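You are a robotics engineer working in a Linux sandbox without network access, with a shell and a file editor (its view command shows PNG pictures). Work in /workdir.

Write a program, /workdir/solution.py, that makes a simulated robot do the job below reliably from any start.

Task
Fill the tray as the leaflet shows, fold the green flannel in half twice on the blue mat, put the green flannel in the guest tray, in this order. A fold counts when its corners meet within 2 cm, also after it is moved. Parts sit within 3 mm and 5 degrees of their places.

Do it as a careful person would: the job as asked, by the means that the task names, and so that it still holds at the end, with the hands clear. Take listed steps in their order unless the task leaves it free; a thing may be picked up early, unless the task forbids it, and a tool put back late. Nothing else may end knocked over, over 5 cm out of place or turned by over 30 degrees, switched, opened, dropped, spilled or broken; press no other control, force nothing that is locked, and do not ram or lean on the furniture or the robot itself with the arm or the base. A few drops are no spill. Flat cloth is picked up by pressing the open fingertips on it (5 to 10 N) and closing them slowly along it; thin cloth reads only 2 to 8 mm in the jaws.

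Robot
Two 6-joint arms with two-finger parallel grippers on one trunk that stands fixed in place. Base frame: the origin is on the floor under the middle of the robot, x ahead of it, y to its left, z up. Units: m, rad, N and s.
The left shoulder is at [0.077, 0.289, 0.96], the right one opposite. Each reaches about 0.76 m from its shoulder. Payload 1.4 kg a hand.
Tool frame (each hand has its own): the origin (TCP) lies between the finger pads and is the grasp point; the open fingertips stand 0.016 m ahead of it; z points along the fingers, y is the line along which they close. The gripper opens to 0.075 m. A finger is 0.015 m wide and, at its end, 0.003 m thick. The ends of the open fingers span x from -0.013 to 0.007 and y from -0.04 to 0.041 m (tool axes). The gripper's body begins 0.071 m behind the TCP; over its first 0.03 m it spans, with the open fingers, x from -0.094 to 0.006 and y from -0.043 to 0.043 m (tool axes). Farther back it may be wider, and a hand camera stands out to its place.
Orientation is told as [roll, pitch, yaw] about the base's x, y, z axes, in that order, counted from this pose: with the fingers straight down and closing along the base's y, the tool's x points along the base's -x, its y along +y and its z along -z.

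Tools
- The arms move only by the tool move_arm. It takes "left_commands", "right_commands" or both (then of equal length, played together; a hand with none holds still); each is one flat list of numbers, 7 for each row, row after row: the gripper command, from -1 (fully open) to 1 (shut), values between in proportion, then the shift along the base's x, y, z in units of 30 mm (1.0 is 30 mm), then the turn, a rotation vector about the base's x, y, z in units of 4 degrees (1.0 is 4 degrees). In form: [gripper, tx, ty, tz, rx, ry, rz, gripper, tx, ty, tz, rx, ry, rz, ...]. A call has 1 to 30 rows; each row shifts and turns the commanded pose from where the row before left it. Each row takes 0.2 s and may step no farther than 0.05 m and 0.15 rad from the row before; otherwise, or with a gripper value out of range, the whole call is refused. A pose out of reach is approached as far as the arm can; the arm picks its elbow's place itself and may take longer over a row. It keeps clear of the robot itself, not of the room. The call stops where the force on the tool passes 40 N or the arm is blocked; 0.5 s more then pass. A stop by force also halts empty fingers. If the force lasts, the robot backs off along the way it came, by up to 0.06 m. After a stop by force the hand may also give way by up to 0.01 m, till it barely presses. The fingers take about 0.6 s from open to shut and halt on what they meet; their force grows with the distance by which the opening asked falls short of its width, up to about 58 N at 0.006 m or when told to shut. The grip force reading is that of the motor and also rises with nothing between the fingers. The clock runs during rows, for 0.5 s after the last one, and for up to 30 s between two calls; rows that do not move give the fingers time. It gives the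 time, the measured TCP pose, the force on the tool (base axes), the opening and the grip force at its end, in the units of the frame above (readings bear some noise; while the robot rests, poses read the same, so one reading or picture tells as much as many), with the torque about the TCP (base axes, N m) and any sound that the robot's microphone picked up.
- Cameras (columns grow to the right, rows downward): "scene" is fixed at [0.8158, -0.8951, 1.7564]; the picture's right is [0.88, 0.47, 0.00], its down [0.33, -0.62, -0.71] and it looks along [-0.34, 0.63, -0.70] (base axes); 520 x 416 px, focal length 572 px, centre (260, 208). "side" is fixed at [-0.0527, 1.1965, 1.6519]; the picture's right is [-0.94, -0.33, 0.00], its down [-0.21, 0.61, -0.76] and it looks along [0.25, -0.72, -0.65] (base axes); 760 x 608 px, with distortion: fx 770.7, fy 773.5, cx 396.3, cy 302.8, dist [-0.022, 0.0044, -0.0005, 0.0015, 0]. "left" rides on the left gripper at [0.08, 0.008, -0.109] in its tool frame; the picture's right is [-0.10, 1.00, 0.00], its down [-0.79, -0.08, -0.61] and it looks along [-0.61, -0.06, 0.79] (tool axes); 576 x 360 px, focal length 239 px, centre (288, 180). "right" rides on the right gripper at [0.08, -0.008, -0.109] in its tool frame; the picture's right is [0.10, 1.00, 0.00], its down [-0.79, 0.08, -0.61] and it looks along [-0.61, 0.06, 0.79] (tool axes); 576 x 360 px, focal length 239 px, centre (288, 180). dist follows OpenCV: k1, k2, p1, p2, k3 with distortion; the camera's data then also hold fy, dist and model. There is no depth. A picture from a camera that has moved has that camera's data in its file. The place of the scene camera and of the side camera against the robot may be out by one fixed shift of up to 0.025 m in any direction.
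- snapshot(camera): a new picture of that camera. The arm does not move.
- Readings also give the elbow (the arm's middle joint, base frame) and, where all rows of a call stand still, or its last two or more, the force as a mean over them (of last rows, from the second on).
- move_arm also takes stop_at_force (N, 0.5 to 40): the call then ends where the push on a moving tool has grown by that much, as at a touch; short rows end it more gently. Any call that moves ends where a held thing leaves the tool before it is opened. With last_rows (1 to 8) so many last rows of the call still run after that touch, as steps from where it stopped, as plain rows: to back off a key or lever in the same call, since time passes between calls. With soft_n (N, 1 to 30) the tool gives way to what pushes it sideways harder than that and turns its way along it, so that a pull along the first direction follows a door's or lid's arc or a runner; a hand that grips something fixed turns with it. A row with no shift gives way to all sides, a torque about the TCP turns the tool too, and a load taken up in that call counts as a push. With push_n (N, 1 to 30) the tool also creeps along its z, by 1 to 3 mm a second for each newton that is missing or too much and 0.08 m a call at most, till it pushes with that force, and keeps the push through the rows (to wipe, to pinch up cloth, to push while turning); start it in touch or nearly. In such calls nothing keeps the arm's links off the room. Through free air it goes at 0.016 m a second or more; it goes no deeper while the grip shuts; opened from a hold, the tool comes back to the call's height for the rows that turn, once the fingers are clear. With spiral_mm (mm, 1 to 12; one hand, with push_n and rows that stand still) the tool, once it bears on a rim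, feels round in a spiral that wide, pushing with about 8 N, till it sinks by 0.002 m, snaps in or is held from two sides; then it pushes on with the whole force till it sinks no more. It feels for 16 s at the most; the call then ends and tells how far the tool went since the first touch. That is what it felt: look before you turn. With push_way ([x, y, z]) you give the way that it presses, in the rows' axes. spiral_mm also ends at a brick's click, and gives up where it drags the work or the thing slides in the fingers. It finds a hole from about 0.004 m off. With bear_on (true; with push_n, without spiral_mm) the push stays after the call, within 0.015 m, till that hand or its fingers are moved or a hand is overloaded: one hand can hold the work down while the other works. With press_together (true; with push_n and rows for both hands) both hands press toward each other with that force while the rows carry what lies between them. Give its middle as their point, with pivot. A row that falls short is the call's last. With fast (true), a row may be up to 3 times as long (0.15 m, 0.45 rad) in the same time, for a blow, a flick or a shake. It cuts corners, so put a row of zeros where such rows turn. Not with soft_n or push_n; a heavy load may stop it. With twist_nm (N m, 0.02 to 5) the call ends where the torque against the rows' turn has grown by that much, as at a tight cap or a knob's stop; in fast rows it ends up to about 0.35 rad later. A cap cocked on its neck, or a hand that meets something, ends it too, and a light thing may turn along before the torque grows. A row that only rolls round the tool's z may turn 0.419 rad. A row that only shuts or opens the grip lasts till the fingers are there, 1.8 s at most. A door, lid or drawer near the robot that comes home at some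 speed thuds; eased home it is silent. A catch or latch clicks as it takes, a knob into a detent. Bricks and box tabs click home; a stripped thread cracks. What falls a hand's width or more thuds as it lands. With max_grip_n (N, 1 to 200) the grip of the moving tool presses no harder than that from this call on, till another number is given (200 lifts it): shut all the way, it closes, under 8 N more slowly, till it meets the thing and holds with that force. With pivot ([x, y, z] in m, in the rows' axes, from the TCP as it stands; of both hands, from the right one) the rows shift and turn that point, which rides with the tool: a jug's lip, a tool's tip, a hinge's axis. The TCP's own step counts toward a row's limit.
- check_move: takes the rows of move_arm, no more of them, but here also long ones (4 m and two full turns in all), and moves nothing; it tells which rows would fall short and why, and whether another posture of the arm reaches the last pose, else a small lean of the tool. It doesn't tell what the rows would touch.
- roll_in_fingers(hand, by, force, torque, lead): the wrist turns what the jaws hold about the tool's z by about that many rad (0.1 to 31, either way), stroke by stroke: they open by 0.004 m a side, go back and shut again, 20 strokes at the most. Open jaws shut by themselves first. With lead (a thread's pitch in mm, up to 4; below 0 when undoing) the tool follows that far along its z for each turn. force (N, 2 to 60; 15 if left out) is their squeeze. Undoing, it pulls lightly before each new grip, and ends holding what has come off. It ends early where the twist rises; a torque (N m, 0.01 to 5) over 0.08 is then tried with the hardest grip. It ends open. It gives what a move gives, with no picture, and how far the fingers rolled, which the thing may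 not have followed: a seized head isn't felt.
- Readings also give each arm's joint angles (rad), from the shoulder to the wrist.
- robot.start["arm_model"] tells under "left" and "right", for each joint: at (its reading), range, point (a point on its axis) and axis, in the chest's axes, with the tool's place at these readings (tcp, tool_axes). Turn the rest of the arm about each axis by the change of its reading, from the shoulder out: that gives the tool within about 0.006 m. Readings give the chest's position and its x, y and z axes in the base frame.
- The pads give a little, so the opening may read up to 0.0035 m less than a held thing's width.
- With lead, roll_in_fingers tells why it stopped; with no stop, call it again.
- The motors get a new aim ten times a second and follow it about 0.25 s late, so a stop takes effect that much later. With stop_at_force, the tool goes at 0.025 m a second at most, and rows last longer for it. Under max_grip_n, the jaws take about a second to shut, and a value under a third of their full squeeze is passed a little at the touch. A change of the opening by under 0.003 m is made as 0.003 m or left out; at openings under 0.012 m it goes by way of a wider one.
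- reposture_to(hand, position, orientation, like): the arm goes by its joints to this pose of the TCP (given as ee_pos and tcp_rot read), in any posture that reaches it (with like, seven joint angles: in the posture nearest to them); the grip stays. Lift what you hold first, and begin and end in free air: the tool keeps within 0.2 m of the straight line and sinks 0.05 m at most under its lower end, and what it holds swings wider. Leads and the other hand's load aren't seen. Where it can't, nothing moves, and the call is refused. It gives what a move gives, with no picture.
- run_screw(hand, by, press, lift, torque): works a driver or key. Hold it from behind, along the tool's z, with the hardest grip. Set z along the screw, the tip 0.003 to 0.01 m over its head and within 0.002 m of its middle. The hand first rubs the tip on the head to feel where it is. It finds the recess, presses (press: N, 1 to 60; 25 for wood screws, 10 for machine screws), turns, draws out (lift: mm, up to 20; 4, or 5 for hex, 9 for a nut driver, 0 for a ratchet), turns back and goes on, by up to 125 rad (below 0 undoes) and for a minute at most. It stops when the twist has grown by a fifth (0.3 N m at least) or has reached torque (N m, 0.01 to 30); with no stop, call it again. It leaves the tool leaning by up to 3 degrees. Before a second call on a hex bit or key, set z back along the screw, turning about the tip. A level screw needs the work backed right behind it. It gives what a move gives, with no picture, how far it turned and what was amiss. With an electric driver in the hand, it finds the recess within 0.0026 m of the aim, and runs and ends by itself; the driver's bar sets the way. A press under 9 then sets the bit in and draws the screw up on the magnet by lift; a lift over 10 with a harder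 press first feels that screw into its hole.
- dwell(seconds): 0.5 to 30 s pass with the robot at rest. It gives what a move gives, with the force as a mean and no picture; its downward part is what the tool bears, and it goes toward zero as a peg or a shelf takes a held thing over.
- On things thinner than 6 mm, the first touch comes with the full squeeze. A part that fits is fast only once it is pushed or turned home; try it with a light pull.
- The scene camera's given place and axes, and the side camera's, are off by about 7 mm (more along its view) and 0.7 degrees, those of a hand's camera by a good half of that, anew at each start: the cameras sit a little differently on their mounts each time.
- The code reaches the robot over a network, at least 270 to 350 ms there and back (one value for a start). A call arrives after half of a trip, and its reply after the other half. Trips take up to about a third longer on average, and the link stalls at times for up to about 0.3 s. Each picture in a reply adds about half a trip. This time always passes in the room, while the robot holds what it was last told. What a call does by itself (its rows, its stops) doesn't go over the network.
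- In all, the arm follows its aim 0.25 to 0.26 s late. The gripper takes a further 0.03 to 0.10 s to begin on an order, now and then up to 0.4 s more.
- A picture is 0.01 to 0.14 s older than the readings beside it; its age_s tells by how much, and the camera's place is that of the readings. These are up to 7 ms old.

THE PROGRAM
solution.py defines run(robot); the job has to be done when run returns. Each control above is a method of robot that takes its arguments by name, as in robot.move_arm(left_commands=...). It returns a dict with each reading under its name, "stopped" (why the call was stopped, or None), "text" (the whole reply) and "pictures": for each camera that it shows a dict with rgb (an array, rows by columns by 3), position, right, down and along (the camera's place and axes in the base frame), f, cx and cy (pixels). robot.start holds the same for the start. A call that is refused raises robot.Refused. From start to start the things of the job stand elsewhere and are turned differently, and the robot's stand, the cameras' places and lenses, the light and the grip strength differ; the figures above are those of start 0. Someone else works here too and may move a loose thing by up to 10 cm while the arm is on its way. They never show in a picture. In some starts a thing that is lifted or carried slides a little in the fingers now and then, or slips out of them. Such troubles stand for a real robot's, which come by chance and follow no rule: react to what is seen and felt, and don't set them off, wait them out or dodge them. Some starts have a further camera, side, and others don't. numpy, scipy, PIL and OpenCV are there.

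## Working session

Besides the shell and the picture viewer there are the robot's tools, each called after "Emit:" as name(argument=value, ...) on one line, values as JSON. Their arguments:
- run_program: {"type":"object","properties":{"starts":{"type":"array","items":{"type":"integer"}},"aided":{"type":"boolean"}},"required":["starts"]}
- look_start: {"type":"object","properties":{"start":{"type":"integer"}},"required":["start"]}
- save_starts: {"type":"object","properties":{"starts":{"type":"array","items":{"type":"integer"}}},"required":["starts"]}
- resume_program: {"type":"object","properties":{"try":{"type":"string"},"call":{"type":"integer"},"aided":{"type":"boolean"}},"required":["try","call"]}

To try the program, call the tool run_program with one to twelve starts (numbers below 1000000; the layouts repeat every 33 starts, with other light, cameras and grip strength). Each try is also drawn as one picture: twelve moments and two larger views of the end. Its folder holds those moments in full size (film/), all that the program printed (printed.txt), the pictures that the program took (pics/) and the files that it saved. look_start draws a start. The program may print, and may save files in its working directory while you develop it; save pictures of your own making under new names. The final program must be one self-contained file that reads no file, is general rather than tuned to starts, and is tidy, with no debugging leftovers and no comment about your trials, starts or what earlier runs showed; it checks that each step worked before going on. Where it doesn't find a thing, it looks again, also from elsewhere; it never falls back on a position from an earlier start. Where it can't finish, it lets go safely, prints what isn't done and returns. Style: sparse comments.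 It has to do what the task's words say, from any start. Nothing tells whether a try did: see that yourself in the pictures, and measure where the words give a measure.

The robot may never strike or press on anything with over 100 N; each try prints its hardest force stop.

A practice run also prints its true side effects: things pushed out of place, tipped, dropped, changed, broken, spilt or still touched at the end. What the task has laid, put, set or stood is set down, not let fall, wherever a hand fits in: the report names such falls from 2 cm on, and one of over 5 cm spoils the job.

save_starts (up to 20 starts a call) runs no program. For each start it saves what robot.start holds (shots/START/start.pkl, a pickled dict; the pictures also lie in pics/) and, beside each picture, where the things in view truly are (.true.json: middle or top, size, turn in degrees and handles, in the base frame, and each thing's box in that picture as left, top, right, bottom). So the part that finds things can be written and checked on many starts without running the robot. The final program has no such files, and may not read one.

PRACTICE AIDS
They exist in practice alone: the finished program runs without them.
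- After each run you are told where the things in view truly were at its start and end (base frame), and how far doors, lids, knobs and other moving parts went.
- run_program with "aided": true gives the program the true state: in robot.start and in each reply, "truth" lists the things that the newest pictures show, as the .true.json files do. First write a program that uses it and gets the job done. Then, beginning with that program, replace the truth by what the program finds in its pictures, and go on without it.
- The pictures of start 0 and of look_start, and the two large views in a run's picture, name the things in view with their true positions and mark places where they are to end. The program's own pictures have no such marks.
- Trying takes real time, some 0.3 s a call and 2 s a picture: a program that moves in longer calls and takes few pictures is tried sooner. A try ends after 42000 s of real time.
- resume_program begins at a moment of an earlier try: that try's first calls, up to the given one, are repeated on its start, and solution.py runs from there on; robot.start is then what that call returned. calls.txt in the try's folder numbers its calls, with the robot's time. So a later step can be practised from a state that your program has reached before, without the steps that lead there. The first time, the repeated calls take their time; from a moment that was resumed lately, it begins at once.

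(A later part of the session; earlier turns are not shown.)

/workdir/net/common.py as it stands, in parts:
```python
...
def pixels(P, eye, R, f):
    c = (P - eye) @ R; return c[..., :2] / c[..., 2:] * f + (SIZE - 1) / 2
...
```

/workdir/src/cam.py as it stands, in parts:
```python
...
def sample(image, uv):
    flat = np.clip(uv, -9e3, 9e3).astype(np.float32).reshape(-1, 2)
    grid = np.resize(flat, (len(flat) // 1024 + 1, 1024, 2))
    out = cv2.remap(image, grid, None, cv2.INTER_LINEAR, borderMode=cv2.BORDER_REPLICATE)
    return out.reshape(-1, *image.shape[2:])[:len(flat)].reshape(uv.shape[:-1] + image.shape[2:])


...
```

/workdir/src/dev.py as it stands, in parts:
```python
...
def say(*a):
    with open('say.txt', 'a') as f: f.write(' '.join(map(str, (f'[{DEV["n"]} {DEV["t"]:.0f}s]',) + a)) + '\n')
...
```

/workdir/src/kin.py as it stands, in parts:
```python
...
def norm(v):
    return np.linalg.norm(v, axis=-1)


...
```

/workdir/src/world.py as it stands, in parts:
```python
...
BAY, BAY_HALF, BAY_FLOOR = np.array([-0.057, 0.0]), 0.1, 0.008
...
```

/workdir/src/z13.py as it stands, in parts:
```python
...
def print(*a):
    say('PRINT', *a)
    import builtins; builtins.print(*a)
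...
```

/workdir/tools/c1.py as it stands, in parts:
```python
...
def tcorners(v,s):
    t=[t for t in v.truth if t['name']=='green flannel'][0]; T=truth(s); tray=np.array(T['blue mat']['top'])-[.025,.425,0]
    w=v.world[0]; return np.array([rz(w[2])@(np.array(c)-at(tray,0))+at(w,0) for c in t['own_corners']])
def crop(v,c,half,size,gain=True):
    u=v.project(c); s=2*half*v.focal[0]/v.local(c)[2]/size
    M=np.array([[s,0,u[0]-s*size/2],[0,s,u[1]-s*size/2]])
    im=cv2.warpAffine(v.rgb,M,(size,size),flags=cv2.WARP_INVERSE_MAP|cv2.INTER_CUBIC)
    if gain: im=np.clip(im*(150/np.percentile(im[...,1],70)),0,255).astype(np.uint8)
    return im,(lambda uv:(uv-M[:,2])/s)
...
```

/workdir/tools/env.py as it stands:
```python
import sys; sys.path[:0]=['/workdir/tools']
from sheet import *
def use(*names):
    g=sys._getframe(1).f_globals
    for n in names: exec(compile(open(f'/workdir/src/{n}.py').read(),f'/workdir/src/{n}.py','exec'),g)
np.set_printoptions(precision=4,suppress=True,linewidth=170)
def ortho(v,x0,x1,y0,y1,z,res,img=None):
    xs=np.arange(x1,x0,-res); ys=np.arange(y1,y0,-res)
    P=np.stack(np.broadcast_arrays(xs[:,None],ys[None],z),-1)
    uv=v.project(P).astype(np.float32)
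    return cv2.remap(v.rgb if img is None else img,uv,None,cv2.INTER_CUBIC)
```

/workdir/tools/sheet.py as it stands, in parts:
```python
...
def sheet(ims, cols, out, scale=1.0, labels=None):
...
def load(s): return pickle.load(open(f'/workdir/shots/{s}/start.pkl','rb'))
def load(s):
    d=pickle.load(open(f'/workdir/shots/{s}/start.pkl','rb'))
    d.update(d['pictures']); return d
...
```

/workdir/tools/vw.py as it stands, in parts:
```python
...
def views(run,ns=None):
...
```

View /workdir/v/a.png

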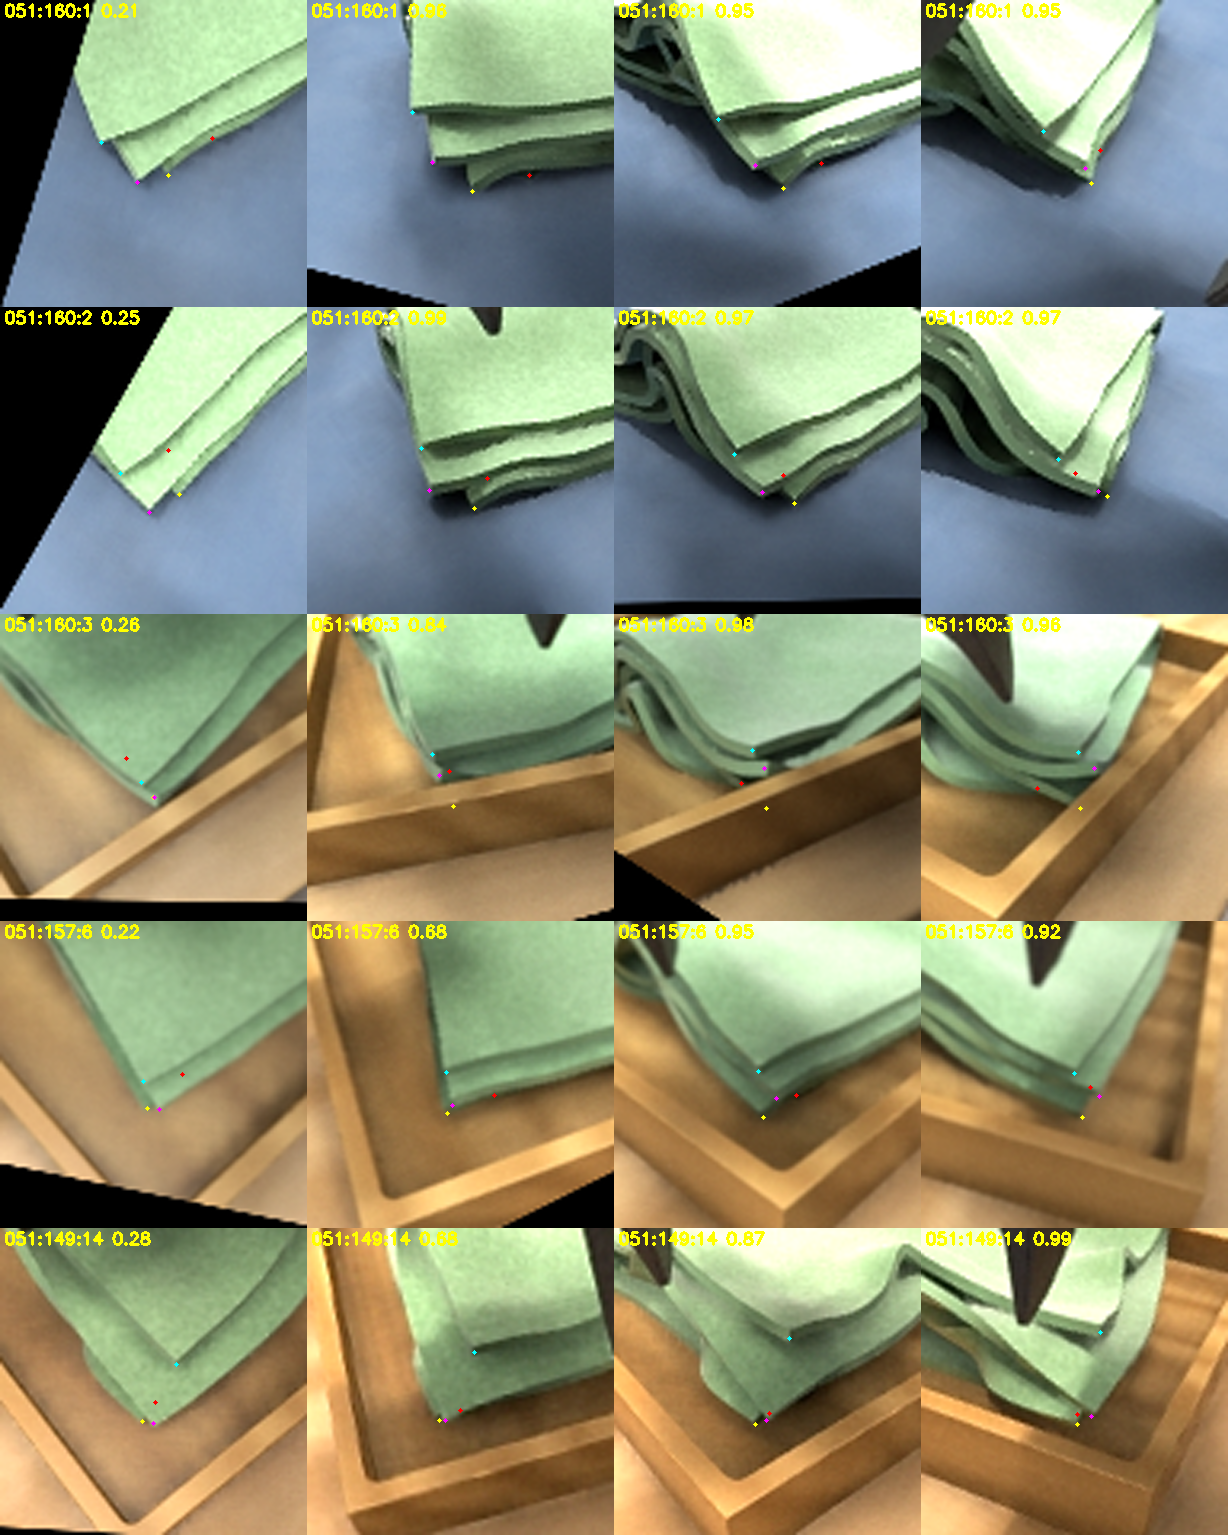

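```bash
cd /workdir/net; export OMP_NUM_THREADS=1 OPENBLAS_NUM_THREADS=1; (nohup nice python synth.py 11 14 > gen1.log 2>&1 &) ; python fuse.py h1 051; cat > f3.py <<'E'
from common import *
from scipy.special import softmax
H = {**pickle.load(open('heat_g#.pkl','rb')), **pickle.load(open('heat_h1.pkl','rb'))}
def post(r, beta=.6, prior=True):
    P=r['P']; spots=P[:2]+np.mgrid[-0.042:0.043:0.0015,-0.042:0.043:0.0015].reshape(2,-1).T; hs=np.arange(-0.004,0.064,0.0015)
    pts=np.stack(np.broadcast_arrays(spots[:,:1],spots[:,1:],r['floor']+hs),-1); L=0
    for h,eye,R,f,_ in r['maps']:
        L=L+sample(np.log(np.ascontiguousarray(h.transpose(1,2,0))+1e-5).astype('f'),(pixels(pts,eye,R,f)-.5)/2)
    p=softmax(beta*L,axis=(0,1)); xy=np.einsum('shk,sd->kd',p,spots); z=np.einsum('shk,h->k',p,hs); sd=np.sqrt(np.einsum('shk,sk->k',p,((spots[:,None]-xy)**2).sum(-1)))
    return xy,z,sd,L.max((0,1))/len(r['maps'])
rows=[]
for k,r in H.items():
    if len(r['maps'])<4: continue
    xy,z,sd,pk=post(r); C=r['C']; e=norm(xy-C[:,:2])
    rows.append((k,r['tag'],(z[1]-z[0])*1e3,norm(xy[1]-xy[0])*1e3,(C[1,2]-C[0,2])*1e3,norm(C[1,:2]-C[0,:2])*1e3,norm((xy[0]-xy[2:].mean(0))-(C[0,:2]-C[2:,:2].mean(0)))*1e3,sd[0]*1e3,pk[0],pk[1],z[1]*1e3))
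rows.sort(key=lambda r:np.hypot(r[2],r[3]))
for r in rows[:75]: print('%-12s %-3s est dz %.1f dxy %.1f | true dz %.1f dxy %.0f errB %.0f | sdB %.1f pk %.1f %.1f zT %.1f'%r)
print(len(rows)); 
for r in rows[75:]:
    if r[6]>5: print('%-12s %-3s est dz %.1f dxy %.1f | true dz %.1f dxy %.0f errB %.0f | sdB %.1f pk %.1f %.1f zT %.1f'%r)
E
python f3.py
```

```text
78 Counter({4: 76, 3: 2})
051:151:0    F2  est dz 0.6 dxy 0.5 | true dz 6.0 dxy 3 errB 1 | sdB 2.7 pk -1.9 -2.2 zT 6.0
051:155:1    F2  est dz 0.3 dxy 0.9 | true dz 1.0 dxy 32 errB 31 | sdB 3.1 pk -2.3 -1.3 zT 3.7
046:27:5     BAY est dz -0.0 dxy 1.3 | true dz 6.0 dxy 11 errB 15 | sdB 6.7 pk -3.8 -2.8 zT 11.7
051:162:1    F2  est dz 1.2 dxy 1.3 | true dz 5.0 dxy 7 errB 3 | sdB 3.4 pk -2.2 -2.5 zT 6.6
051:155:9    F2  est dz -1.2 dxy 1.4 | true dz 0.0 dxy 14 errB 13 | sdB 3.5 pk -2.6 -1.7 zT 4.0
051:160:1    F2  est dz 0.2 dxy 1.8 | true dz 0.0 dxy 21 errB 21 | sdB 2.1 pk -1.7 -2.5 zT 4.5
051:160:2    F2  est dz -1.6 dxy 2.3 | true dz 0.0 dxy 17 errB 17 | sdB 2.4 pk -1.9 -2.2 zT 3.6
051:149:0    F2  est dz -0.2 dxy 2.8 | true dz 4.0 dxy 10 errB 8 | sdB 4.3 pk -2.6 -1.4 zT 7.3
049:111:0    F2  est dz -1.7 dxy 2.3 | true dz 4.0 dxy 5 errB 19 | sdB 2.8 pk -2.5 -2.7 zT 8.2
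051:149:14   BAY est dz -2.2 dxy 2.1 | true dz 2.0 dxy 9 errB 8 | sdB 3.0 pk -2.1 -2.5 zT 5.8
046:6:3      BAY est dz 1.7 dxy 2.6 | true dz 5.0 dxy 3 errB 7 | sdB 6.7 pk -3.6 -3.9 zT 10.2
051:149:13   F2  est dz 2.4 dxy 2.1 | true dz 1.0 dxy 9 errB 4 | sdB 5.8 pk -2.9 -3.8 zT 5.7
051:157:6    BAY est dz 2.8 dxy 1.9 | true dz 1.0 dxy 18 errB 19 | sdB 1.9 pk -1.7 -2.7 zT 9.0
051:153:3    BAY est dz 3.3 dxy 0.7 | true dz 5.0 dxy 2 errB 0 | sdB 2.1 pk -2.0 -2.2 zT 7.6
051:155:4    BAY est dz -0.1 dxy 3.6 | true dz 3.0 dxy 7 errB 4 | sdB 3.4 pk -3.3 -2.3 zT 5.0
051:153:4    BAY est dz 3.8 dxy 0.9 | true dz 5.0 dxy 2 errB 0 | sdB 2.0 pk -1.9 -2.2 zT 8.0
051:138:1    BAY est dz 4.1 dxy 0.8 | true dz 6.0 dxy 2 errB 1 | sdB 2.3 pk -1.8 -2.5 zT 7.9
051:142:4    BAY est dz 3.9 dxy 1.6 | true dz 6.0 dxy 3 errB 1 | sdB 2.2 pk -1.7 -1.7 zT 8.0
051:162:15   F2  est dz 2.7 dxy 3.2 | true dz 6.0 dxy 7 errB 2 | sdB 3.9 pk -2.7 -2.0 zT 7.9
051:157:5    F2  est dz 1.8 dxy 4.0 | true dz 4.0 dxy 8 errB 4 | sdB 4.4 pk -2.8 -1.3 zT 7.6
046:9:3      BAY est dz 1.5 dxy 4.3 | true dz 6.0 dxy 1 errB 11 | sdB 10.7 pk -5.3 -3.4 zT 9.0
048:68:1     BAY est dz 4.6 dxy 1.2 | true dz 6.0 dxy 2 errB 1 | sdB 2.0 pk -1.6 -1.6 zT 9.0
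051:155:6    BAY est dz 4.0 dxy 2.7 | true dz 6.0 dxy 2 errB 1 | sdB 2.7 pk -2.5 -3.3 zT 7.0
049:101:3    F2  est dz 4.7 dxy 1.7 | true dz 5.0 dxy 5 errB 2 | sdB 2.4 pk -2.1 -2.3 zT 8.7
051:135:1    F2  est dz 5.0 dxy 0.4 | true dz 6.0 dxy 1 errB 1 | sdB 2.1 pk -1.5 -1.8 zT 8.3
049:100:4    BAY est dz 3.0 dxy 4.1 | true dz 5.0 dxy 2 errB 1 | sdB 2.5 pk -2.1 -2.6 zT 7.3
048:97:0     F2  est dz 3.2 dxy 4.2 | true dz 1.0 dxy 8 errB 3 | sdB 4.7 pk -2.6 -2.5 zT 7.0
051:142:3    F2  est dz 5.1 dxy 1.5 | true dz 6.0 dxy 2 errB 2 | sdB 2.0 pk -1.5 -1.8 zT 8.5
046:9:2      F2  est dz -2.1 dxy 5.0 | true dz 5.0 dxy 4 errB 15 | sdB 4.4 pk -2.6 -3.1 zT 11.2
049:107:2    BAY est dz 5.0 dxy 2.2 | true dz 7.0 dxy 4 errB 1 | sdB 2.3 pk -2.1 -1.7 zT 8.0
051:162:8    F2  est dz 4.9 dxy 2.7 | true dz 5.0 dxy 2 errB 1 | sdB 2.0 pk -1.6 -2.9 zT 8.0
051:146:1    BAY est dz 5.3 dxy 1.9 | true dz 5.0 dxy 5 errB 1 | sdB 2.5 pk -2.1 -2.8 zT 8.4
051:149:8    F2  est dz 5.6 dxy 0.3 | true dz 6.0 dxy 1 errB 1 | sdB 2.0 pk -1.6 -1.4 zT 8.4
051:162:11   BAY est dz 4.9 dxy 2.9 | true dz 6.0 dxy 2 errB 1 | sdB 2.0 pk -1.5 -1.6 zT 9.6
046:6:2      F2  est dz 5.2 dxy 2.3 | true dz 6.0 dxy 10 errB 1 | sdB 2.3 pk -1.9 -3.5 zT 8.3
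048:79:1     BAY est dz 4.9 dxy 3.0 | true dz 6.0 dxy 3 errB 1 | sdB 2.5 pk -2.3 -1.9 zT 10.2
051:153:5    F2  est dz 5.8 dxy 0.4 | true dz 7.0 dxy 1 errB 1 | sdB 1.9 pk -1.5 -2.0 zT 9.1
049:100:3    BAY est dz 4.6 dxy 3.5 | true dz 5.0 dxy 4 errB 0 | sdB 2.1 pk -1.8 -2.6 zT 8.2
051:146:0    F2  est dz 5.4 dxy 2.2 | true dz 4.0 dxy 8 errB 2 | sdB 5.4 pk -2.8 -3.4 zT 8.5
046:5:4      F2  est dz 4.3 dxy 3.9 | true dz 5.0 dxy 4 errB 1 | sdB 1.9 pk -1.7 -2.8 zT 7.5
051:160:3    BAY est dz 6.0 dxy 0.9 | true dz 0.0 dxy 18 errB 17 | sdB 4.7 pk -3.1 -3.0 zT 13.1
046:11:2     F2  est dz 4.6 dxy 3.9 | true dz 6.0 dxy 6 errB 0 | sdB 3.4 pk -2.7 -3.2 zT 7.3
051:149:9    F2  est dz 6.0 dxy 1.2 | true dz 6.0 dxy 1 errB 0 | sdB 1.8 pk -1.5 -1.4 zT 8.7
049:108:1    F2  est dz 5.1 dxy 3.5 | true dz 6.0 dxy 9 errB 1 | sdB 2.0 pk -1.5 -3.0 zT 7.7
051:155:5    BAY est dz 4.6 dxy 4.2 | true dz 5.0 dxy 5 errB 2 | sdB 2.4 pk -2.5 -2.6 zT 6.5
046:27:4     F2  est dz 5.3 dxy 3.3 | true dz 5.0 dxy 3 errB 6 | sdB 6.2 pk -3.3 -2.8 zT 15.7
051:135:2    BAY est dz 5.1 dxy 3.6 | true dz 5.0 dxy 4 errB 1 | sdB 2.7 pk -1.9 -1.6 zT 7.8
051:162:10   BAY est dz 5.1 dxy 3.9 | true dz 6.0 dxy 4 errB 1 | sdB 1.9 pk -1.7 -2.1 zT 9.3
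051:162:4    BAY est dz 4.9 dxy 4.3 | true dz 5.0 dxy 6 errB 2 | sdB 2.4 pk -2.0 -2.1 zT 8.4
051:149:10   F2  est dz 6.1 dxy 2.4 | true dz 6.0 dxy 3 errB 1 | sdB 1.8 pk -1.3 -1.3 zT 9.5
051:162:12   BAY est dz 5.4 dxy 3.7 | true dz 5.0 dxy 4 errB 0 | sdB 2.0 pk -1.7 -2.2 zT 9.6
049:107:4    F2  est dz 5.3 dxy 3.9 | true dz 5.0 dxy 6 errB 6 | sdB 1.8 pk -1.5 -2.5 zT 8.4
051:155:8    F2  est dz 5.8 dxy 3.3 | true dz 6.0 dxy 3 errB 1 | sdB 1.8 pk -1.4 -1.5 zT 9.1
051:157:3    F2  est dz 5.9 dxy 3.0 | true dz 7.0 dxy 4 errB 13 | sdB 2.8 pk -2.0 -2.5 zT 9.3
048:79:0     F2  est dz 6.2 dxy 2.4 | true dz 6.0 dxy 3 errB 2 | sdB 2.0 pk -1.7 -2.0 zT 8.6
046:8:2      F2  est dz 6.5 dxy 1.8 | true dz 6.0 dxy 5 errB 1 | sdB 2.0 pk -1.9 -2.8 zT 9.8
046:8:3      BAY est dz 5.3 dxy 4.3 | true dz 6.0 dxy 17 errB 1 | sdB 2.3 pk -1.8 -3.3 zT 8.6
051:149:11   F2  est dz 6.1 dxy 3.1 | true dz 6.0 dxy 4 errB 1 | sdB 1.7 pk -1.4 -1.4 zT 9.3
048:79:2     F2  est dz 4.1 dxy 5.6 | true dz 2.0 dxy 10 errB 44 | sdB 4.7 pk -3.4 -2.9 zT 5.6
049:107:3    BAY est dz 5.5 dxy 4.3 | true dz 7.0 dxy 5 errB 1 | sdB 2.0 pk -1.9 -1.8 zT 8.1
049:101:5    BAY est dz 5.3 dxy 4.5 | true dz 5.0 dxy 4 errB 1 | sdB 2.0 pk -1.5 -1.9 zT 8.9
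049:114:0    F2  est dz 4.8 dxy 5.1 | true dz 5.0 dxy 4 errB 1 | sdB 1.9 pk -1.5 -2.5 zT 7.2
048:81:0     F2  est dz 6.7 dxy 2.3 | true dz 6.0 dxy 2 errB 0 | sdB 1.9 pk -1.5 -2.5 zT 8.8
049:101:1    BAY est dz 6.0 dxy 3.7 | true dz 6.0 dxy 4 errB 2 | sdB 2.7 pk -2.0 -1.8 zT 9.8
051:162:0    F2  est dz 5.0 dxy 5.0 | true dz 5.0 dxy 6 errB 1 | sdB 2.0 pk -1.5 -1.7 zT 7.5
049:93:3     BAY est dz 4.7 dxy 5.4 | true dz 5.0 dxy 5 errB 0 | sdB 1.8 pk -1.5 -1.5 zT 9.0
051:149:4    BAY est dz 4.3 dxy 5.7 | true dz 5.0 dxy 7 errB 1 | sdB 3.2 pk -2.3 -1.4 zT 8.4
049:104:0    F2  est dz 6.8 dxy 2.5 | true dz 5.0 dxy 3 errB 1 | sdB 1.8 pk -1.3 -1.5 zT 11.0
051:151:1    BAY est dz 4.5 dxy 5.7 | true dz 7.0 dxy 6 errB 1 | sdB 1.9 pk -1.5 -3.0 zT 8.3
051:153:2    F2  est dz 5.0 dxy 5.3 | true dz 6.0 dxy 6 errB 1 | sdB 1.9 pk -1.7 -1.9 zT 8.4
049:100:2    F2  est dz 7.3 dxy 0.5 | true dz 5.0 dxy 2 errB 1 | sdB 2.2 pk -2.2 -2.9 zT 10.6
049:93:2     BAY est dz 7.3 dxy 1.0 | true dz 6.0 dxy 2 errB 1 | sdB 1.9 pk -1.8 -1.8 zT 8.3
051:157:0    F2  est dz 3.5 dxy 6.5 | true dz 4.0 dxy 6 errB 1 | sdB 2.1 pk -1.6 -2.4 zT 7.0
051:155:7    F2  est dz 6.1 dxy 4.4 | true dz 5.0 dxy 5 errB 0 | sdB 1.8 pk -1.4 -1.7 zT 9.2
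049:108:0    F2  est dz 5.7 dxy 4.9 | true dz 6.0 dxy 7 errB 1 | sdB 2.2 pk -2.1 -3.5 zT 9.2
154
049:100:0    F2  est dz 3.7 dxy 7.2 | true dz 5.0 dxy 19 errB 8 | sdB 7.0 pk -2.6 -4.1 zT 7.0
051:157:4    F2  est dz 4.7 dxy 7.8 | true dz 6.0 dxy 7 errB 6 | sdB 3.4 pk -2.5 -1.7 zT 14.7
048:68:2     F2  est dz 1.8 dxy 9.4 | true dz 3.0 dxy 11 errB 15 | sdB 5.5 pk -2.8 -2.2 zT 8.1
048:86:1     BAY est dz -4.6 dxy 11.1 | true dz 5.0 dxy 7 errB 6 | sdB 10.9 pk -5.0 -3.9 zT 8.4
049:115:0    F2  est dz 4.2 dxy 11.6 | true dz 5.0 dxy 10 errB 7 | sdB 1.8 pk -1.3 -2.3 zT 8.6
048:74:2     F2  est dz 6.7 dxy 10.8 | true dz 8.0 dxy 10 errB 11 | sdB 1.8 pk -1.6 -1.9 zT 9.7
046:2:2      F2  est dz 5.2 dxy 14.1 | true dz 6.0 dxy 2 errB 15 | sdB 1.7 pk -1.6 -2.0 zT 8.7
051:153:1    F2  est dz 2.8 dxy 16.7 | true dz 2.0 dxy 30 errB 16 | sdB 13.3 pk -2.7 -3.2 zT 7.6
046:2:3      BAY est dz 12.2 dxy 14.9 | true dz 8.0 dxy 33 errB 8 | sdB 1.9 pk -1.5 -3.9 zT 17.4
```

```bash
cd /workdir/tools; ls ../runs/051_start135/film | head -30; cat vw.py | head -40; cat > e1.py <<'E'
# last survey view of each start, cropped round the bay
from c1 import *
import re
run=sys.argv[1]; ims=[];lab=[]
for d in sorted(glob.glob(f'/workdir/runs/{run}_start*')):
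    s=int(d.split('start')[1]); l=re.findall(r'peek BAY (.*?) ids',open(d+'/say.txt').read())[-1].split()
    v=[v for v in views(d.split('/')[-1],{int(l[-1])})][0]
    t=[t for t in v.truth if t['name']=='green flannel'][0]; C=tcorners(v,s%33)
    im,f=crop(v,C.mean(0)+[.05,-.04,0],.11,400); ims.append(im); lab.append('%d top %.0f'%(s,(t['top_z']-.748)*1e3))
sheet(ims,4,'../v/a.png',1,lab)
E
python e1.py 051
```

```text
00_0s.png
01_52s.png
02_118s.png
03_190s.png
04_296s.png
05_459s.png
06_706s.png
07_852s.png
08_919s.png
09_1015s.png
10_1130s.png
11_1247s.png
from env import *
use('kin','cam','world')
def views(run,ns=None):
    out=[]
    with open((glob.glob(f'/workdir/runs/{run}/views.pkl') or glob.glob(f'/workdir/runs/{run}*/views.pkl'))[0],'rb') as f:
        while True:
            try: d=pickle.load(f)
            except EOFError: break
            if ns is not None and d['n'] not in ns: continue
            v=object.__new__(View); v.__dict__.update(d); v.maps={}; v.rgb=cv2.imdecode(d['png'],1)
            v.colour = v.rgb.astype(np.float32) + 4
            v.light = v.colour[..., 0] + v.colour[..., 1]
            v.blue = (v.colour[..., 2] - v.colour[..., 0]) / (1.5 * np.percentile(v.colour[::4, ::4], 75))
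            v.free = np.ones(v.rgb.shape[:2], np.uint8)
            logs=np.log(cv2.GaussianBlur(v.colour,(0,0),0.8)); v.hues=(logs[...,1:2]-logs[...,::2]-getattr(v,'cast',0)).astype(np.float32)
            if hasattr(v,'mount'): v.mask_gripper(v.mount,v.opening)
            out.append(v)
    return out
def tile(v,w=400,h=260):
    im=v.rgb
    if v.camera in('scene','side'):
        t=[t for t in v.truth or [] if t['name']=='green flannel']
        c=v.project(np.array(t[0]['centre']) if t else np.array([.38,.33,.8]))
        s=0.5*v.focal[0]/norm(v.pose[0]-[.38,.33,.8])/h*1.1
        return cv2.warpAffine(im,np.array([[s,0,c[0]-s*w/2],[0,s,c[1]-s*h/2]]),(w,h),flags=cv2.WARP_INVERSE_MAP|cv2.INTER_CUBIC)
    return cv2.resize(im,(w,round(w*360/576)),interpolation=cv2.INTER_AREA)
if __name__=='__main__':
    V=views(sys.argv[1],[int(n) for n in sys.argv[2].split(',') if n] if ',' in sys.argv[2] else range(int(sys.argv[2]),int(sys.argv[3])+1))
    if ',' in sys.argv[2]: ns=[int(n) for n in sys.argv[2].split(',') if n]; V=[v for v in V if v.n in ns]
    else:
        lo,hi=int(sys.argv[2]),int(sys.argv[3])
        cams=sys.argv[4].split(',') if len(sys.argv)>4 else None
        V=[v for v in V if lo<=v.n<=hi and (cams is None or v.camera in cams)]
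    V=V[:24]
    sheet([tile(v) for v in V],min(4,len(V)),'/workdir/v/a.png',1,[f'{v.n} {v.camera}' for v in V]); print([v.n for v in V])
```

View /workdir/v/a.png

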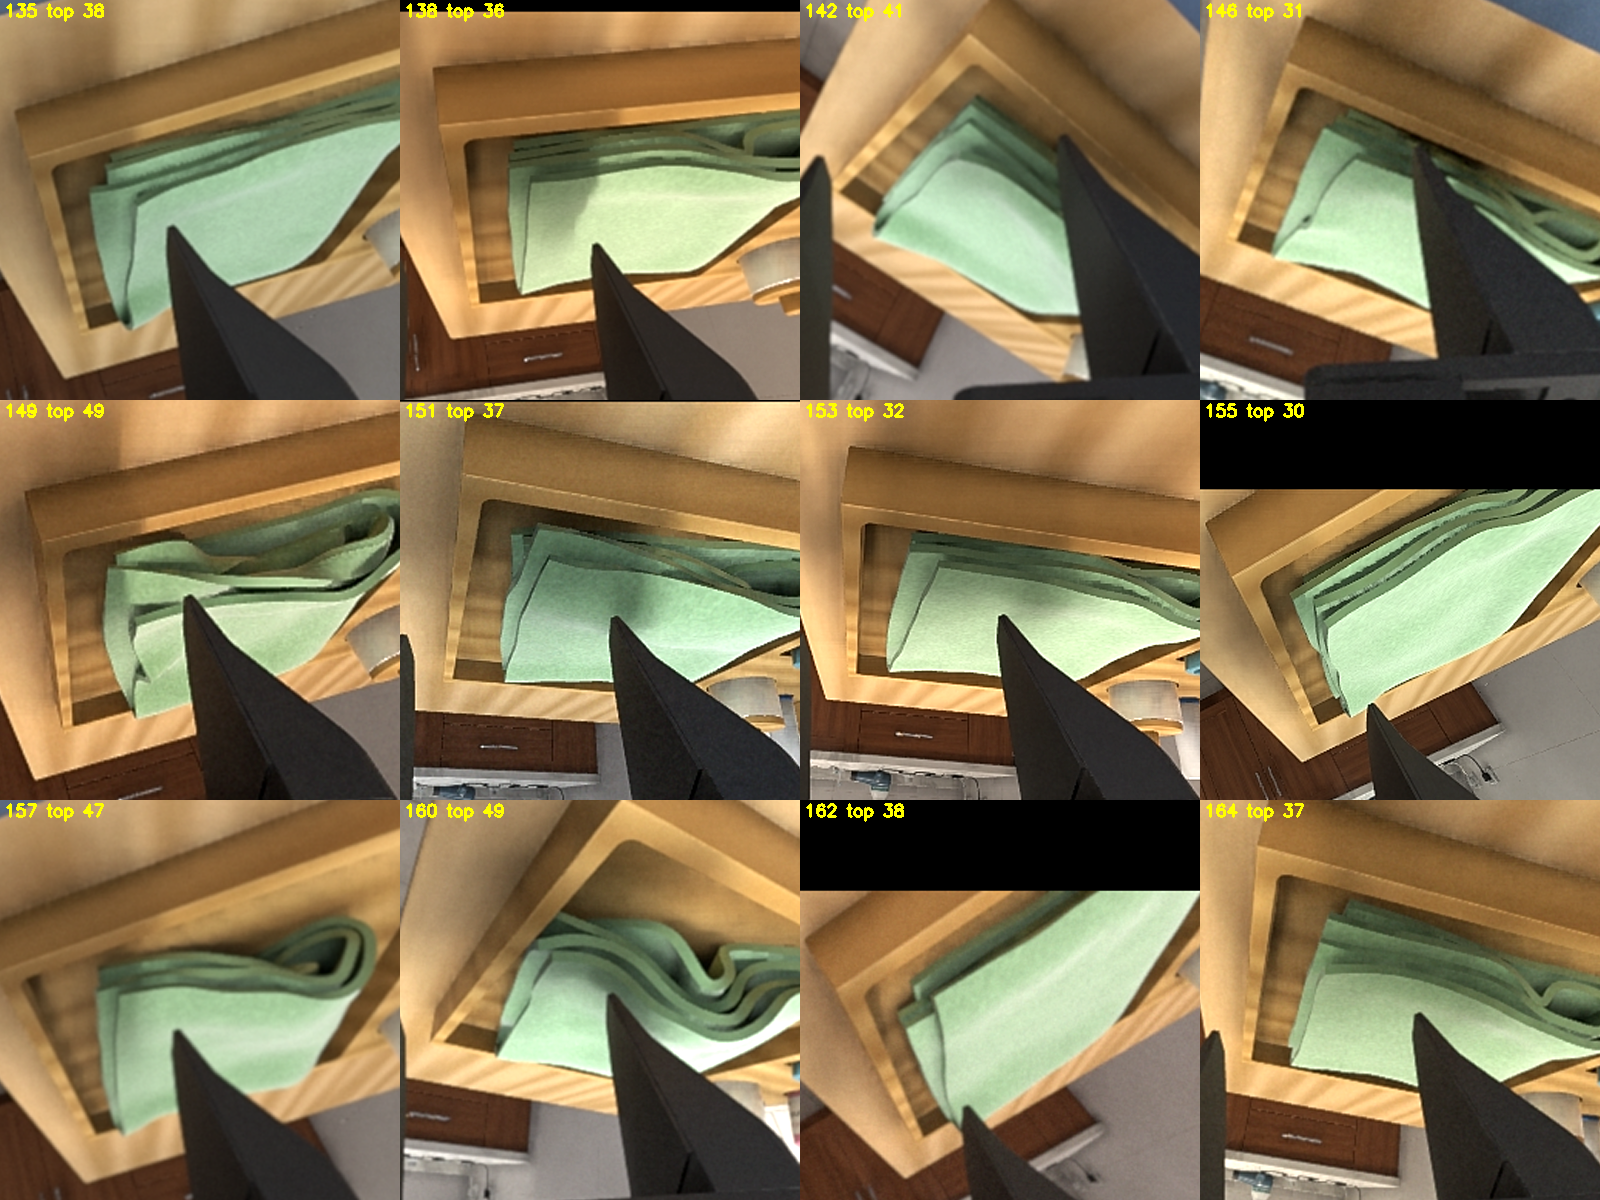

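```bash
cd /workdir/tools; cat > e2.py <<'E'
import re,glob,sys,numpy as np
np.set_printoptions(linewidth=200)
for d in sorted(glob.glob(f'/workdir/runs/{sys.argv[1]}_start*')):
    for g,l in enumerate(re.findall(r'STATE (\w+) P([\d.]+) est (\d+) (\S+) true (\d+) (\S+) z(\S+) quad (\S+)',open(d+'/say.txt').read())):
        q=np.array(eval(l[7]),float); e=np.roll(q,-1,0)-q; s=np.hypot(*e.T); a=np.degrees(np.arctan2(*(e[0]-e[2])[::-1]))
        print(d[-3:],g,l[0],l[1],l[2],l[4],l[5],'sides',s.round().astype(int),'ang %.0f'%a, 'c',q.mean(0).round().astype(int), 'ext %d'%np.abs(q).max() if l[0]=='bay' else '', q[0].astype(int) if l[0]=='bay' else '')
E
python e2.py 051
```

```text
135 0 F2 0.02 23 24 ((19,3),(-3,12),(2,-8)) sides [156 162 160 170] ang 1 c [-21 -32]  
135 1 mat 0.79 19 19 ((-1,-1),(4,8),(3,-11)) sides [164 164 154 166] ang 1 c [-2 -3]  
135 2 bay 0.86 18 18 ((-4,0),(4,-9),(-14,-7)) sides [157 160 161 169] ang -87 c [-1 -6] ext 89 [-89  74]
138 0 F2 1.00 9 8 ((5,-1),(2,6),(-2,0)) sides [154 164 160 162] ang 1 c [ -4 -34]  
138 1 bay 1.00 9 9 ((-2,0),(5,-1),(-4,1)) sides [157 160 160 160] ang -84 c [4 3] ext 92 [-84  76]
142 0 F2 0.00 31 40 ((38,0),(9,8),(0,12)) sides [169 159 170 165] ang 9 c [ 32 -50]  
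142 1 mat 0.00 33 48 ((47,-11),(32,3),(26,3)) sides [181 168 158 162] ang 7 c [-3  6]  
142 2 F2 0.00 26 26 ((22,-6),(0,8),(-3,-3)) sides [162 162 157 162] ang 3 c [ 12 -38]  
142 3 mat 0.97 16 16 ((-1,-2),(9,11),(1,4)) sides [167 159 153 157] ang 6 c [-6  2]  
142 4 bay 1.00 14 14 ((-1,3),(9,-7),(3,0)) sides [156 158 159 158] ang -83 c [-1 -8] ext 90 [-89  65]
146 0 F2 0.86 17 17 ((-8,-1),(-6,11),(-13,-5)) sides [168 159 155 170] ang 0 c [  1 -24]  
146 1 bay 0.94 17 18 ((-5,0),(10,-3),(-8,-2)) sides [159 157 161 166] ang -87 c [ 2 -3] ext 85 [-85  77]
149 0 F2 0.74 19 17 ((-9,-5),(0,10),(-7,2)) sides [159 154 159 165] ang 0 c [-10 -28]  
149 1 mat 0.21 21 21 ((0,-12),(9,7),(0,-3)) sides [163 155 161 166] ang -4 c [-3 -6]  
149 2 bay 0.62 20 19 ((-10,-2),(8,-9),(-1,-3)) sides [160 157 162 165] ang -91 c [ -5 -12] ext 96 [-86  71]
149 3 bay 0.46 20 20 ((-9,3),(7,-9),(0,-3)) sides [163 160 161 164] ang -100 c [-9 -9] ext 102 [-76  83]
149 4 bay 0.42 20 20 ((-6,3),(12,-5),(4,-1)) sides [158 160 167 161] ang -96 c [ -2 -12] ext 102 [-74  74]
149 5 bay 0.31 21 20 ((1,7),(18,-4),(9,1)) sides [157 162 166 161] ang -99 c [-5 -8] ext 101 [-73  80]
149 6 bay 0.00 27 27 ((8,10),(27,1),(16,4)) sides [156 164 167 162] ang -96 c [-8 -4] ext 98 [-81  82]
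149 7 mat 0.11 23 22 ((-3,4),(9,20),(5,10)) sides [165 172 154 153] ang -7 c [-9 -3]  
149 8 mat 0.39 20 20 ((0,1),(9,18),(7,9)) sides [170 168 156 156] ang 3 c [ 1 -4]  
149 9 mat 0.22 21 21 ((-1,1),(9,19),(7,10)) sides [171 169 155 162] ang 2 c [-2 -4]  
149 10 mat 0.01 25 23 ((1,3),(12,20),(10,11)) sides [168 178 155 157] ang 0 c [ 5 -6]  
149 11 mat 0.00 26 26 ((3,3),(15,21),(12,11)) sides [167 176 156 160] ang 0 c [-1 -6]  
149 12 F2 0.00 28 27 ((8,-5),(3,1),(-19,-2)) sides [159 163 142 169] ang 7 c [ 22 -41]  
149 13 mat 0.93 17 14 ((-8,-3),(4,1),(-10,-1)) sides [163 165 145 163] ang 11 c [-2  4]  
149 14 bay 0.87 18 17 ((-3,8),(-1,-9),(-7,6)) sides [161 166 141 168] ang -80 c [9 4] ext 104 [-88  80]
151 0 F2 1.00 15 14 ((-1,-3),(-2,10),(-13,2)) sides [161 161 153 162] ang -2 c [-26 -28]  
151 1 bay 0.89 18 19 ((5,4),(15,9),(8,17)) sides [162 160 156 157] ang -81 c [4 4] ext 96 [-86  76]
153 0 F2 0.09 22 32 ((16,-8),(6,13),(-6,15)) sides [146 159 147 162] ang 4 c [ 13 -44]  
153 1 mat 0.00 37 33 ((26,-14),(26,11),(33,4)) sides [154 155 145 164] ang 9 c [-12  -6]  
153 2 F2 1.00 14 15 ((4,-4),(0,10),(2,-2)) sides [153 159 158 166] ang 0 c [ -7 -20]  
153 3 bay 0.02 23 22 ((0,2),(21,6),(4,6)) sides [161 155 165 162] ang -92 c [1 7] ext 91 [-78  91]
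153 4 bay 0.02 23 22 ((0,2),(21,6),(4,6)) sides [162 155 164 162] ang -92 c [1 7] ext 92 [-78  92]
153 5 F2 1.00 10 9 ((0,-1),(3,8),(3,-1)) sides [154 160 154 165] ang 5 c [ 11 -30]  
153 6 bay 1.00 14 14 ((-9,-2),(4,-3),(-10,-1)) sides [156 161 161 164] ang -89 c [1 6] ext 86 [-82  86]
155 0 F2 0.00 32 32 ((-12,4),(-7,14),(-28,16)) sides [167 161 154 157] ang 5 c [-24 -34]  
155 1 mat 0.00 26 39 ((-32,-4),(-16,15),(-37,11)) sides [175 161 152 158] ang 13 c [-5  0]  
155 2 mat 0.00 38 37 ((-33,1),(-12,18),(-34,14)) sides [176 160 162 155] ang 11 c [-2  3]  
155 3 F2 0.93 16 17 ((-7,1),(-15,8),(-15,-3)) sides [169 161 156 173] ang -4 c [-40 -28]  
155 4 bay 0.01 23 24 ((5,5),(13,11),(-10,4)) sides [160 162 171 171] ang -93 c [  2 -10] ext 102 [-79  76]
155 5 bay 0.00 27 26 ((5,2),(16,12),(-8,1)) sides [161 165 167 173] ang -88 c [ 4 -5] ext 89 [-86  74]
155 6 bay 0.00 28 28 ((2,-1),(19,12),(-7,1)) sides [164 162 166 171] ang -89 c [ 2 -7] ext 90 [-85  74]
155 7 mat 0.00 33 34 ((-1,5),(-11,29),(2,-2)) sides [163 159 162 163] ang -2 c [-1  2]  
155 8 mat 0.00 35 35 ((-1,3),(-10,27),(6,-4)) sides [164 156 164 170] ang 2 c [-1  3]  
155 9 F2 0.99 14 14 ((-14,-1),(-3,0),(-7,1)) sides [159 164 156 157] ang -5 c [-50 -28]  
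155 10 bay 1.00 11 11 ((-9,1),(-1,-6),(-1,-2)) sides [159 156 161 159] ang -86 c [ -4 -12] ext 94 [-90  68]
157 0 F2 1.00 12 13 ((-5,4),(-7,9),(-13,1)) sides [155 164 160 160] ang 3 c [ -3 -40]  
157 1 bay 0.00 29 30 ((-7,-24),(0,-30),(-14,-26)) sides [176 162 151 167] ang -82 c [-2 13] ext 99 [-97  89]
157 2 bay 0.00 29 30 ((-7,-24),(0,-30),(-14,-26)) sides [177 161 151 168] ang -82 c [-1 13] ext 99 [-97  90]
157 3 F2 0.28 21 46 ((-2,-4),(-2,10),(41,13)) sides [147 165 162 160] ang -6 c [-28 -32]  
157 4 mat 0.03 38 45 ((-7,-1),(-2,12),(33,20)) sides [140 163 165 153] ang 10 c [ 3 -6]  
157 5 F2 1.00 13 11 ((-8,-2),(-2,7),(1,-3)) sides [157 164 159 164] ang -5 c [-39 -28]  
157 6 bay 1.00 10 18 ((-1,18),(5,14),(-5,16)) sides [157 168 164 138] ang -89 c [ -3 -14] ext 102 [-73  70]
160 0 F2 0.00 34 35 ((4,-6),(-18,21),(-19,7)) sides [173 171 150 163] ang -2 c [-38 -43]  
160 1 mat 0.01 23 39 ((-21,2),(-32,22),(-32,6)) sides [151 150 164 142] ang -7 c [ 22 -12]  
160 2 mat 0.80 18 25 ((-7,-15),(-20,0),(-20,-15)) sides [150 157 164 138] ang 12 c [-2 -7]  
160 3 bay 0.98 11 22 ((-18,0),(-16,2),(-22,1)) sides [151 163 160 151] ang -73 c [-7 -7] ext 103 [-103   48]
162 0 F2 0.09 23 23 ((6,-2),(-9,3),(-17,2)) sides [161 169 159 159] ang -3 c [-29 -54]  
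162 1 mat 1.00 9 9 ((-3,-6),(-5,2),(-8,-5)) sides [161 165 159 163] ang 2 c [-4  2]  
162 2 bay 0.14 21 22 ((-7,-6),(-6,-18),(-14,-17)) sides [169 164 156 168] ang -78 c [ 4 -4] ext 101 [-97  66]
162 3 bay 0.01 23 23 ((-6,-6),(-5,-20),(-13,-19)) sides [172 156 157 168] ang -85 c [  4 -10] ext 98 [-88  73]
162 4 bay 0.00 24 25 ((-5,-3),(-3,-23),(-12,-22)) sides [177 155 155 164] ang -85 c [  2 -10] ext 100 [-87  76]
162 5 bay 0.00 26 26 ((-8,-2),(-4,-25),(-12,-23)) sides [180 155 158 161] ang -87 c [-4 -8] ext 98 [-88  82]
162 6 mat 0.00 38 37 ((5,-9),(37,-3),(34,-13)) sides [187 168 161 160] ang -3 c [ 2 -3]  
162 7 mat 0.00 42 43 ((4,-8),(43,-1),(41,-9)) sides [198 161 159 165] ang 5 c [-1  6]  
162 8 F2 0.68 19 19 ((1,-2),(-7,10),(0,-8)) sides [163 165 162 171] ang 0 c [-50 -36]  
162 9 bay 0.07 22 23 ((0,-11),(7,3),(-10,-12)) sides [157 166 164 164] ang -78 c [-1  0] ext 99 [-99  66]
162 10 bay 0.04 22 23 ((-1,-4),(8,6),(-9,-9)) sides [163 163 164 164] ang -84 c [-4 -9] ext 94 [-94  72]
162 11 bay 0.00 24 25 ((0,-2),(9,6),(-10,-10)) sides [160 163 163 163] ang -86 c [ -4 -14] ext 96 [-91  66]
162 12 bay 0.00 26 27 ((-2,-4),(12,8),(-10,-7)) sides [161 164 167 166] ang -83 c [-4 -2] ext 97 [-97  75]
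162 13 mat 0.00 29 30 ((4,-3),(5,13),(12,-16)) sides [165 162 163 158] ang -10 c [14 -4]  
162 14 mat 0.00 31 31 ((7,-1),(-1,16),(15,-10)) sides [166 159 168 168] ang 3 c [-2  2]  
162 15 F2 0.60 19 16 ((-7,-1),(-11,12),(-7,-1)) sides [161 166 159 164] ang -5 c [-59 -40]  
162 16 bay 0.55 20 19 ((-11,-9),(3,3),(-11,-10)) sides [158 162 164 163] ang -85 c [-2 -7] ext 90 [-90  71]
164 0 F2 0.19 27 26 ((12,-10),(19,-2),(25,-6)) sides [163 162 152 164] ang 6 c [  9 -34]  
164 1 mat 0.82 18 17 ((2,-8),(17,-4),(9,-8)) sides [168 162 154 156] ang 1 c [ 0 -2]  
164 2 bay 1.00 16 17 ((-7,-4),(-4,-17),(-8,-14)) sides [164 158 159 159] ang -87 c [ 3 -8] ext 92 [-80  72]
```

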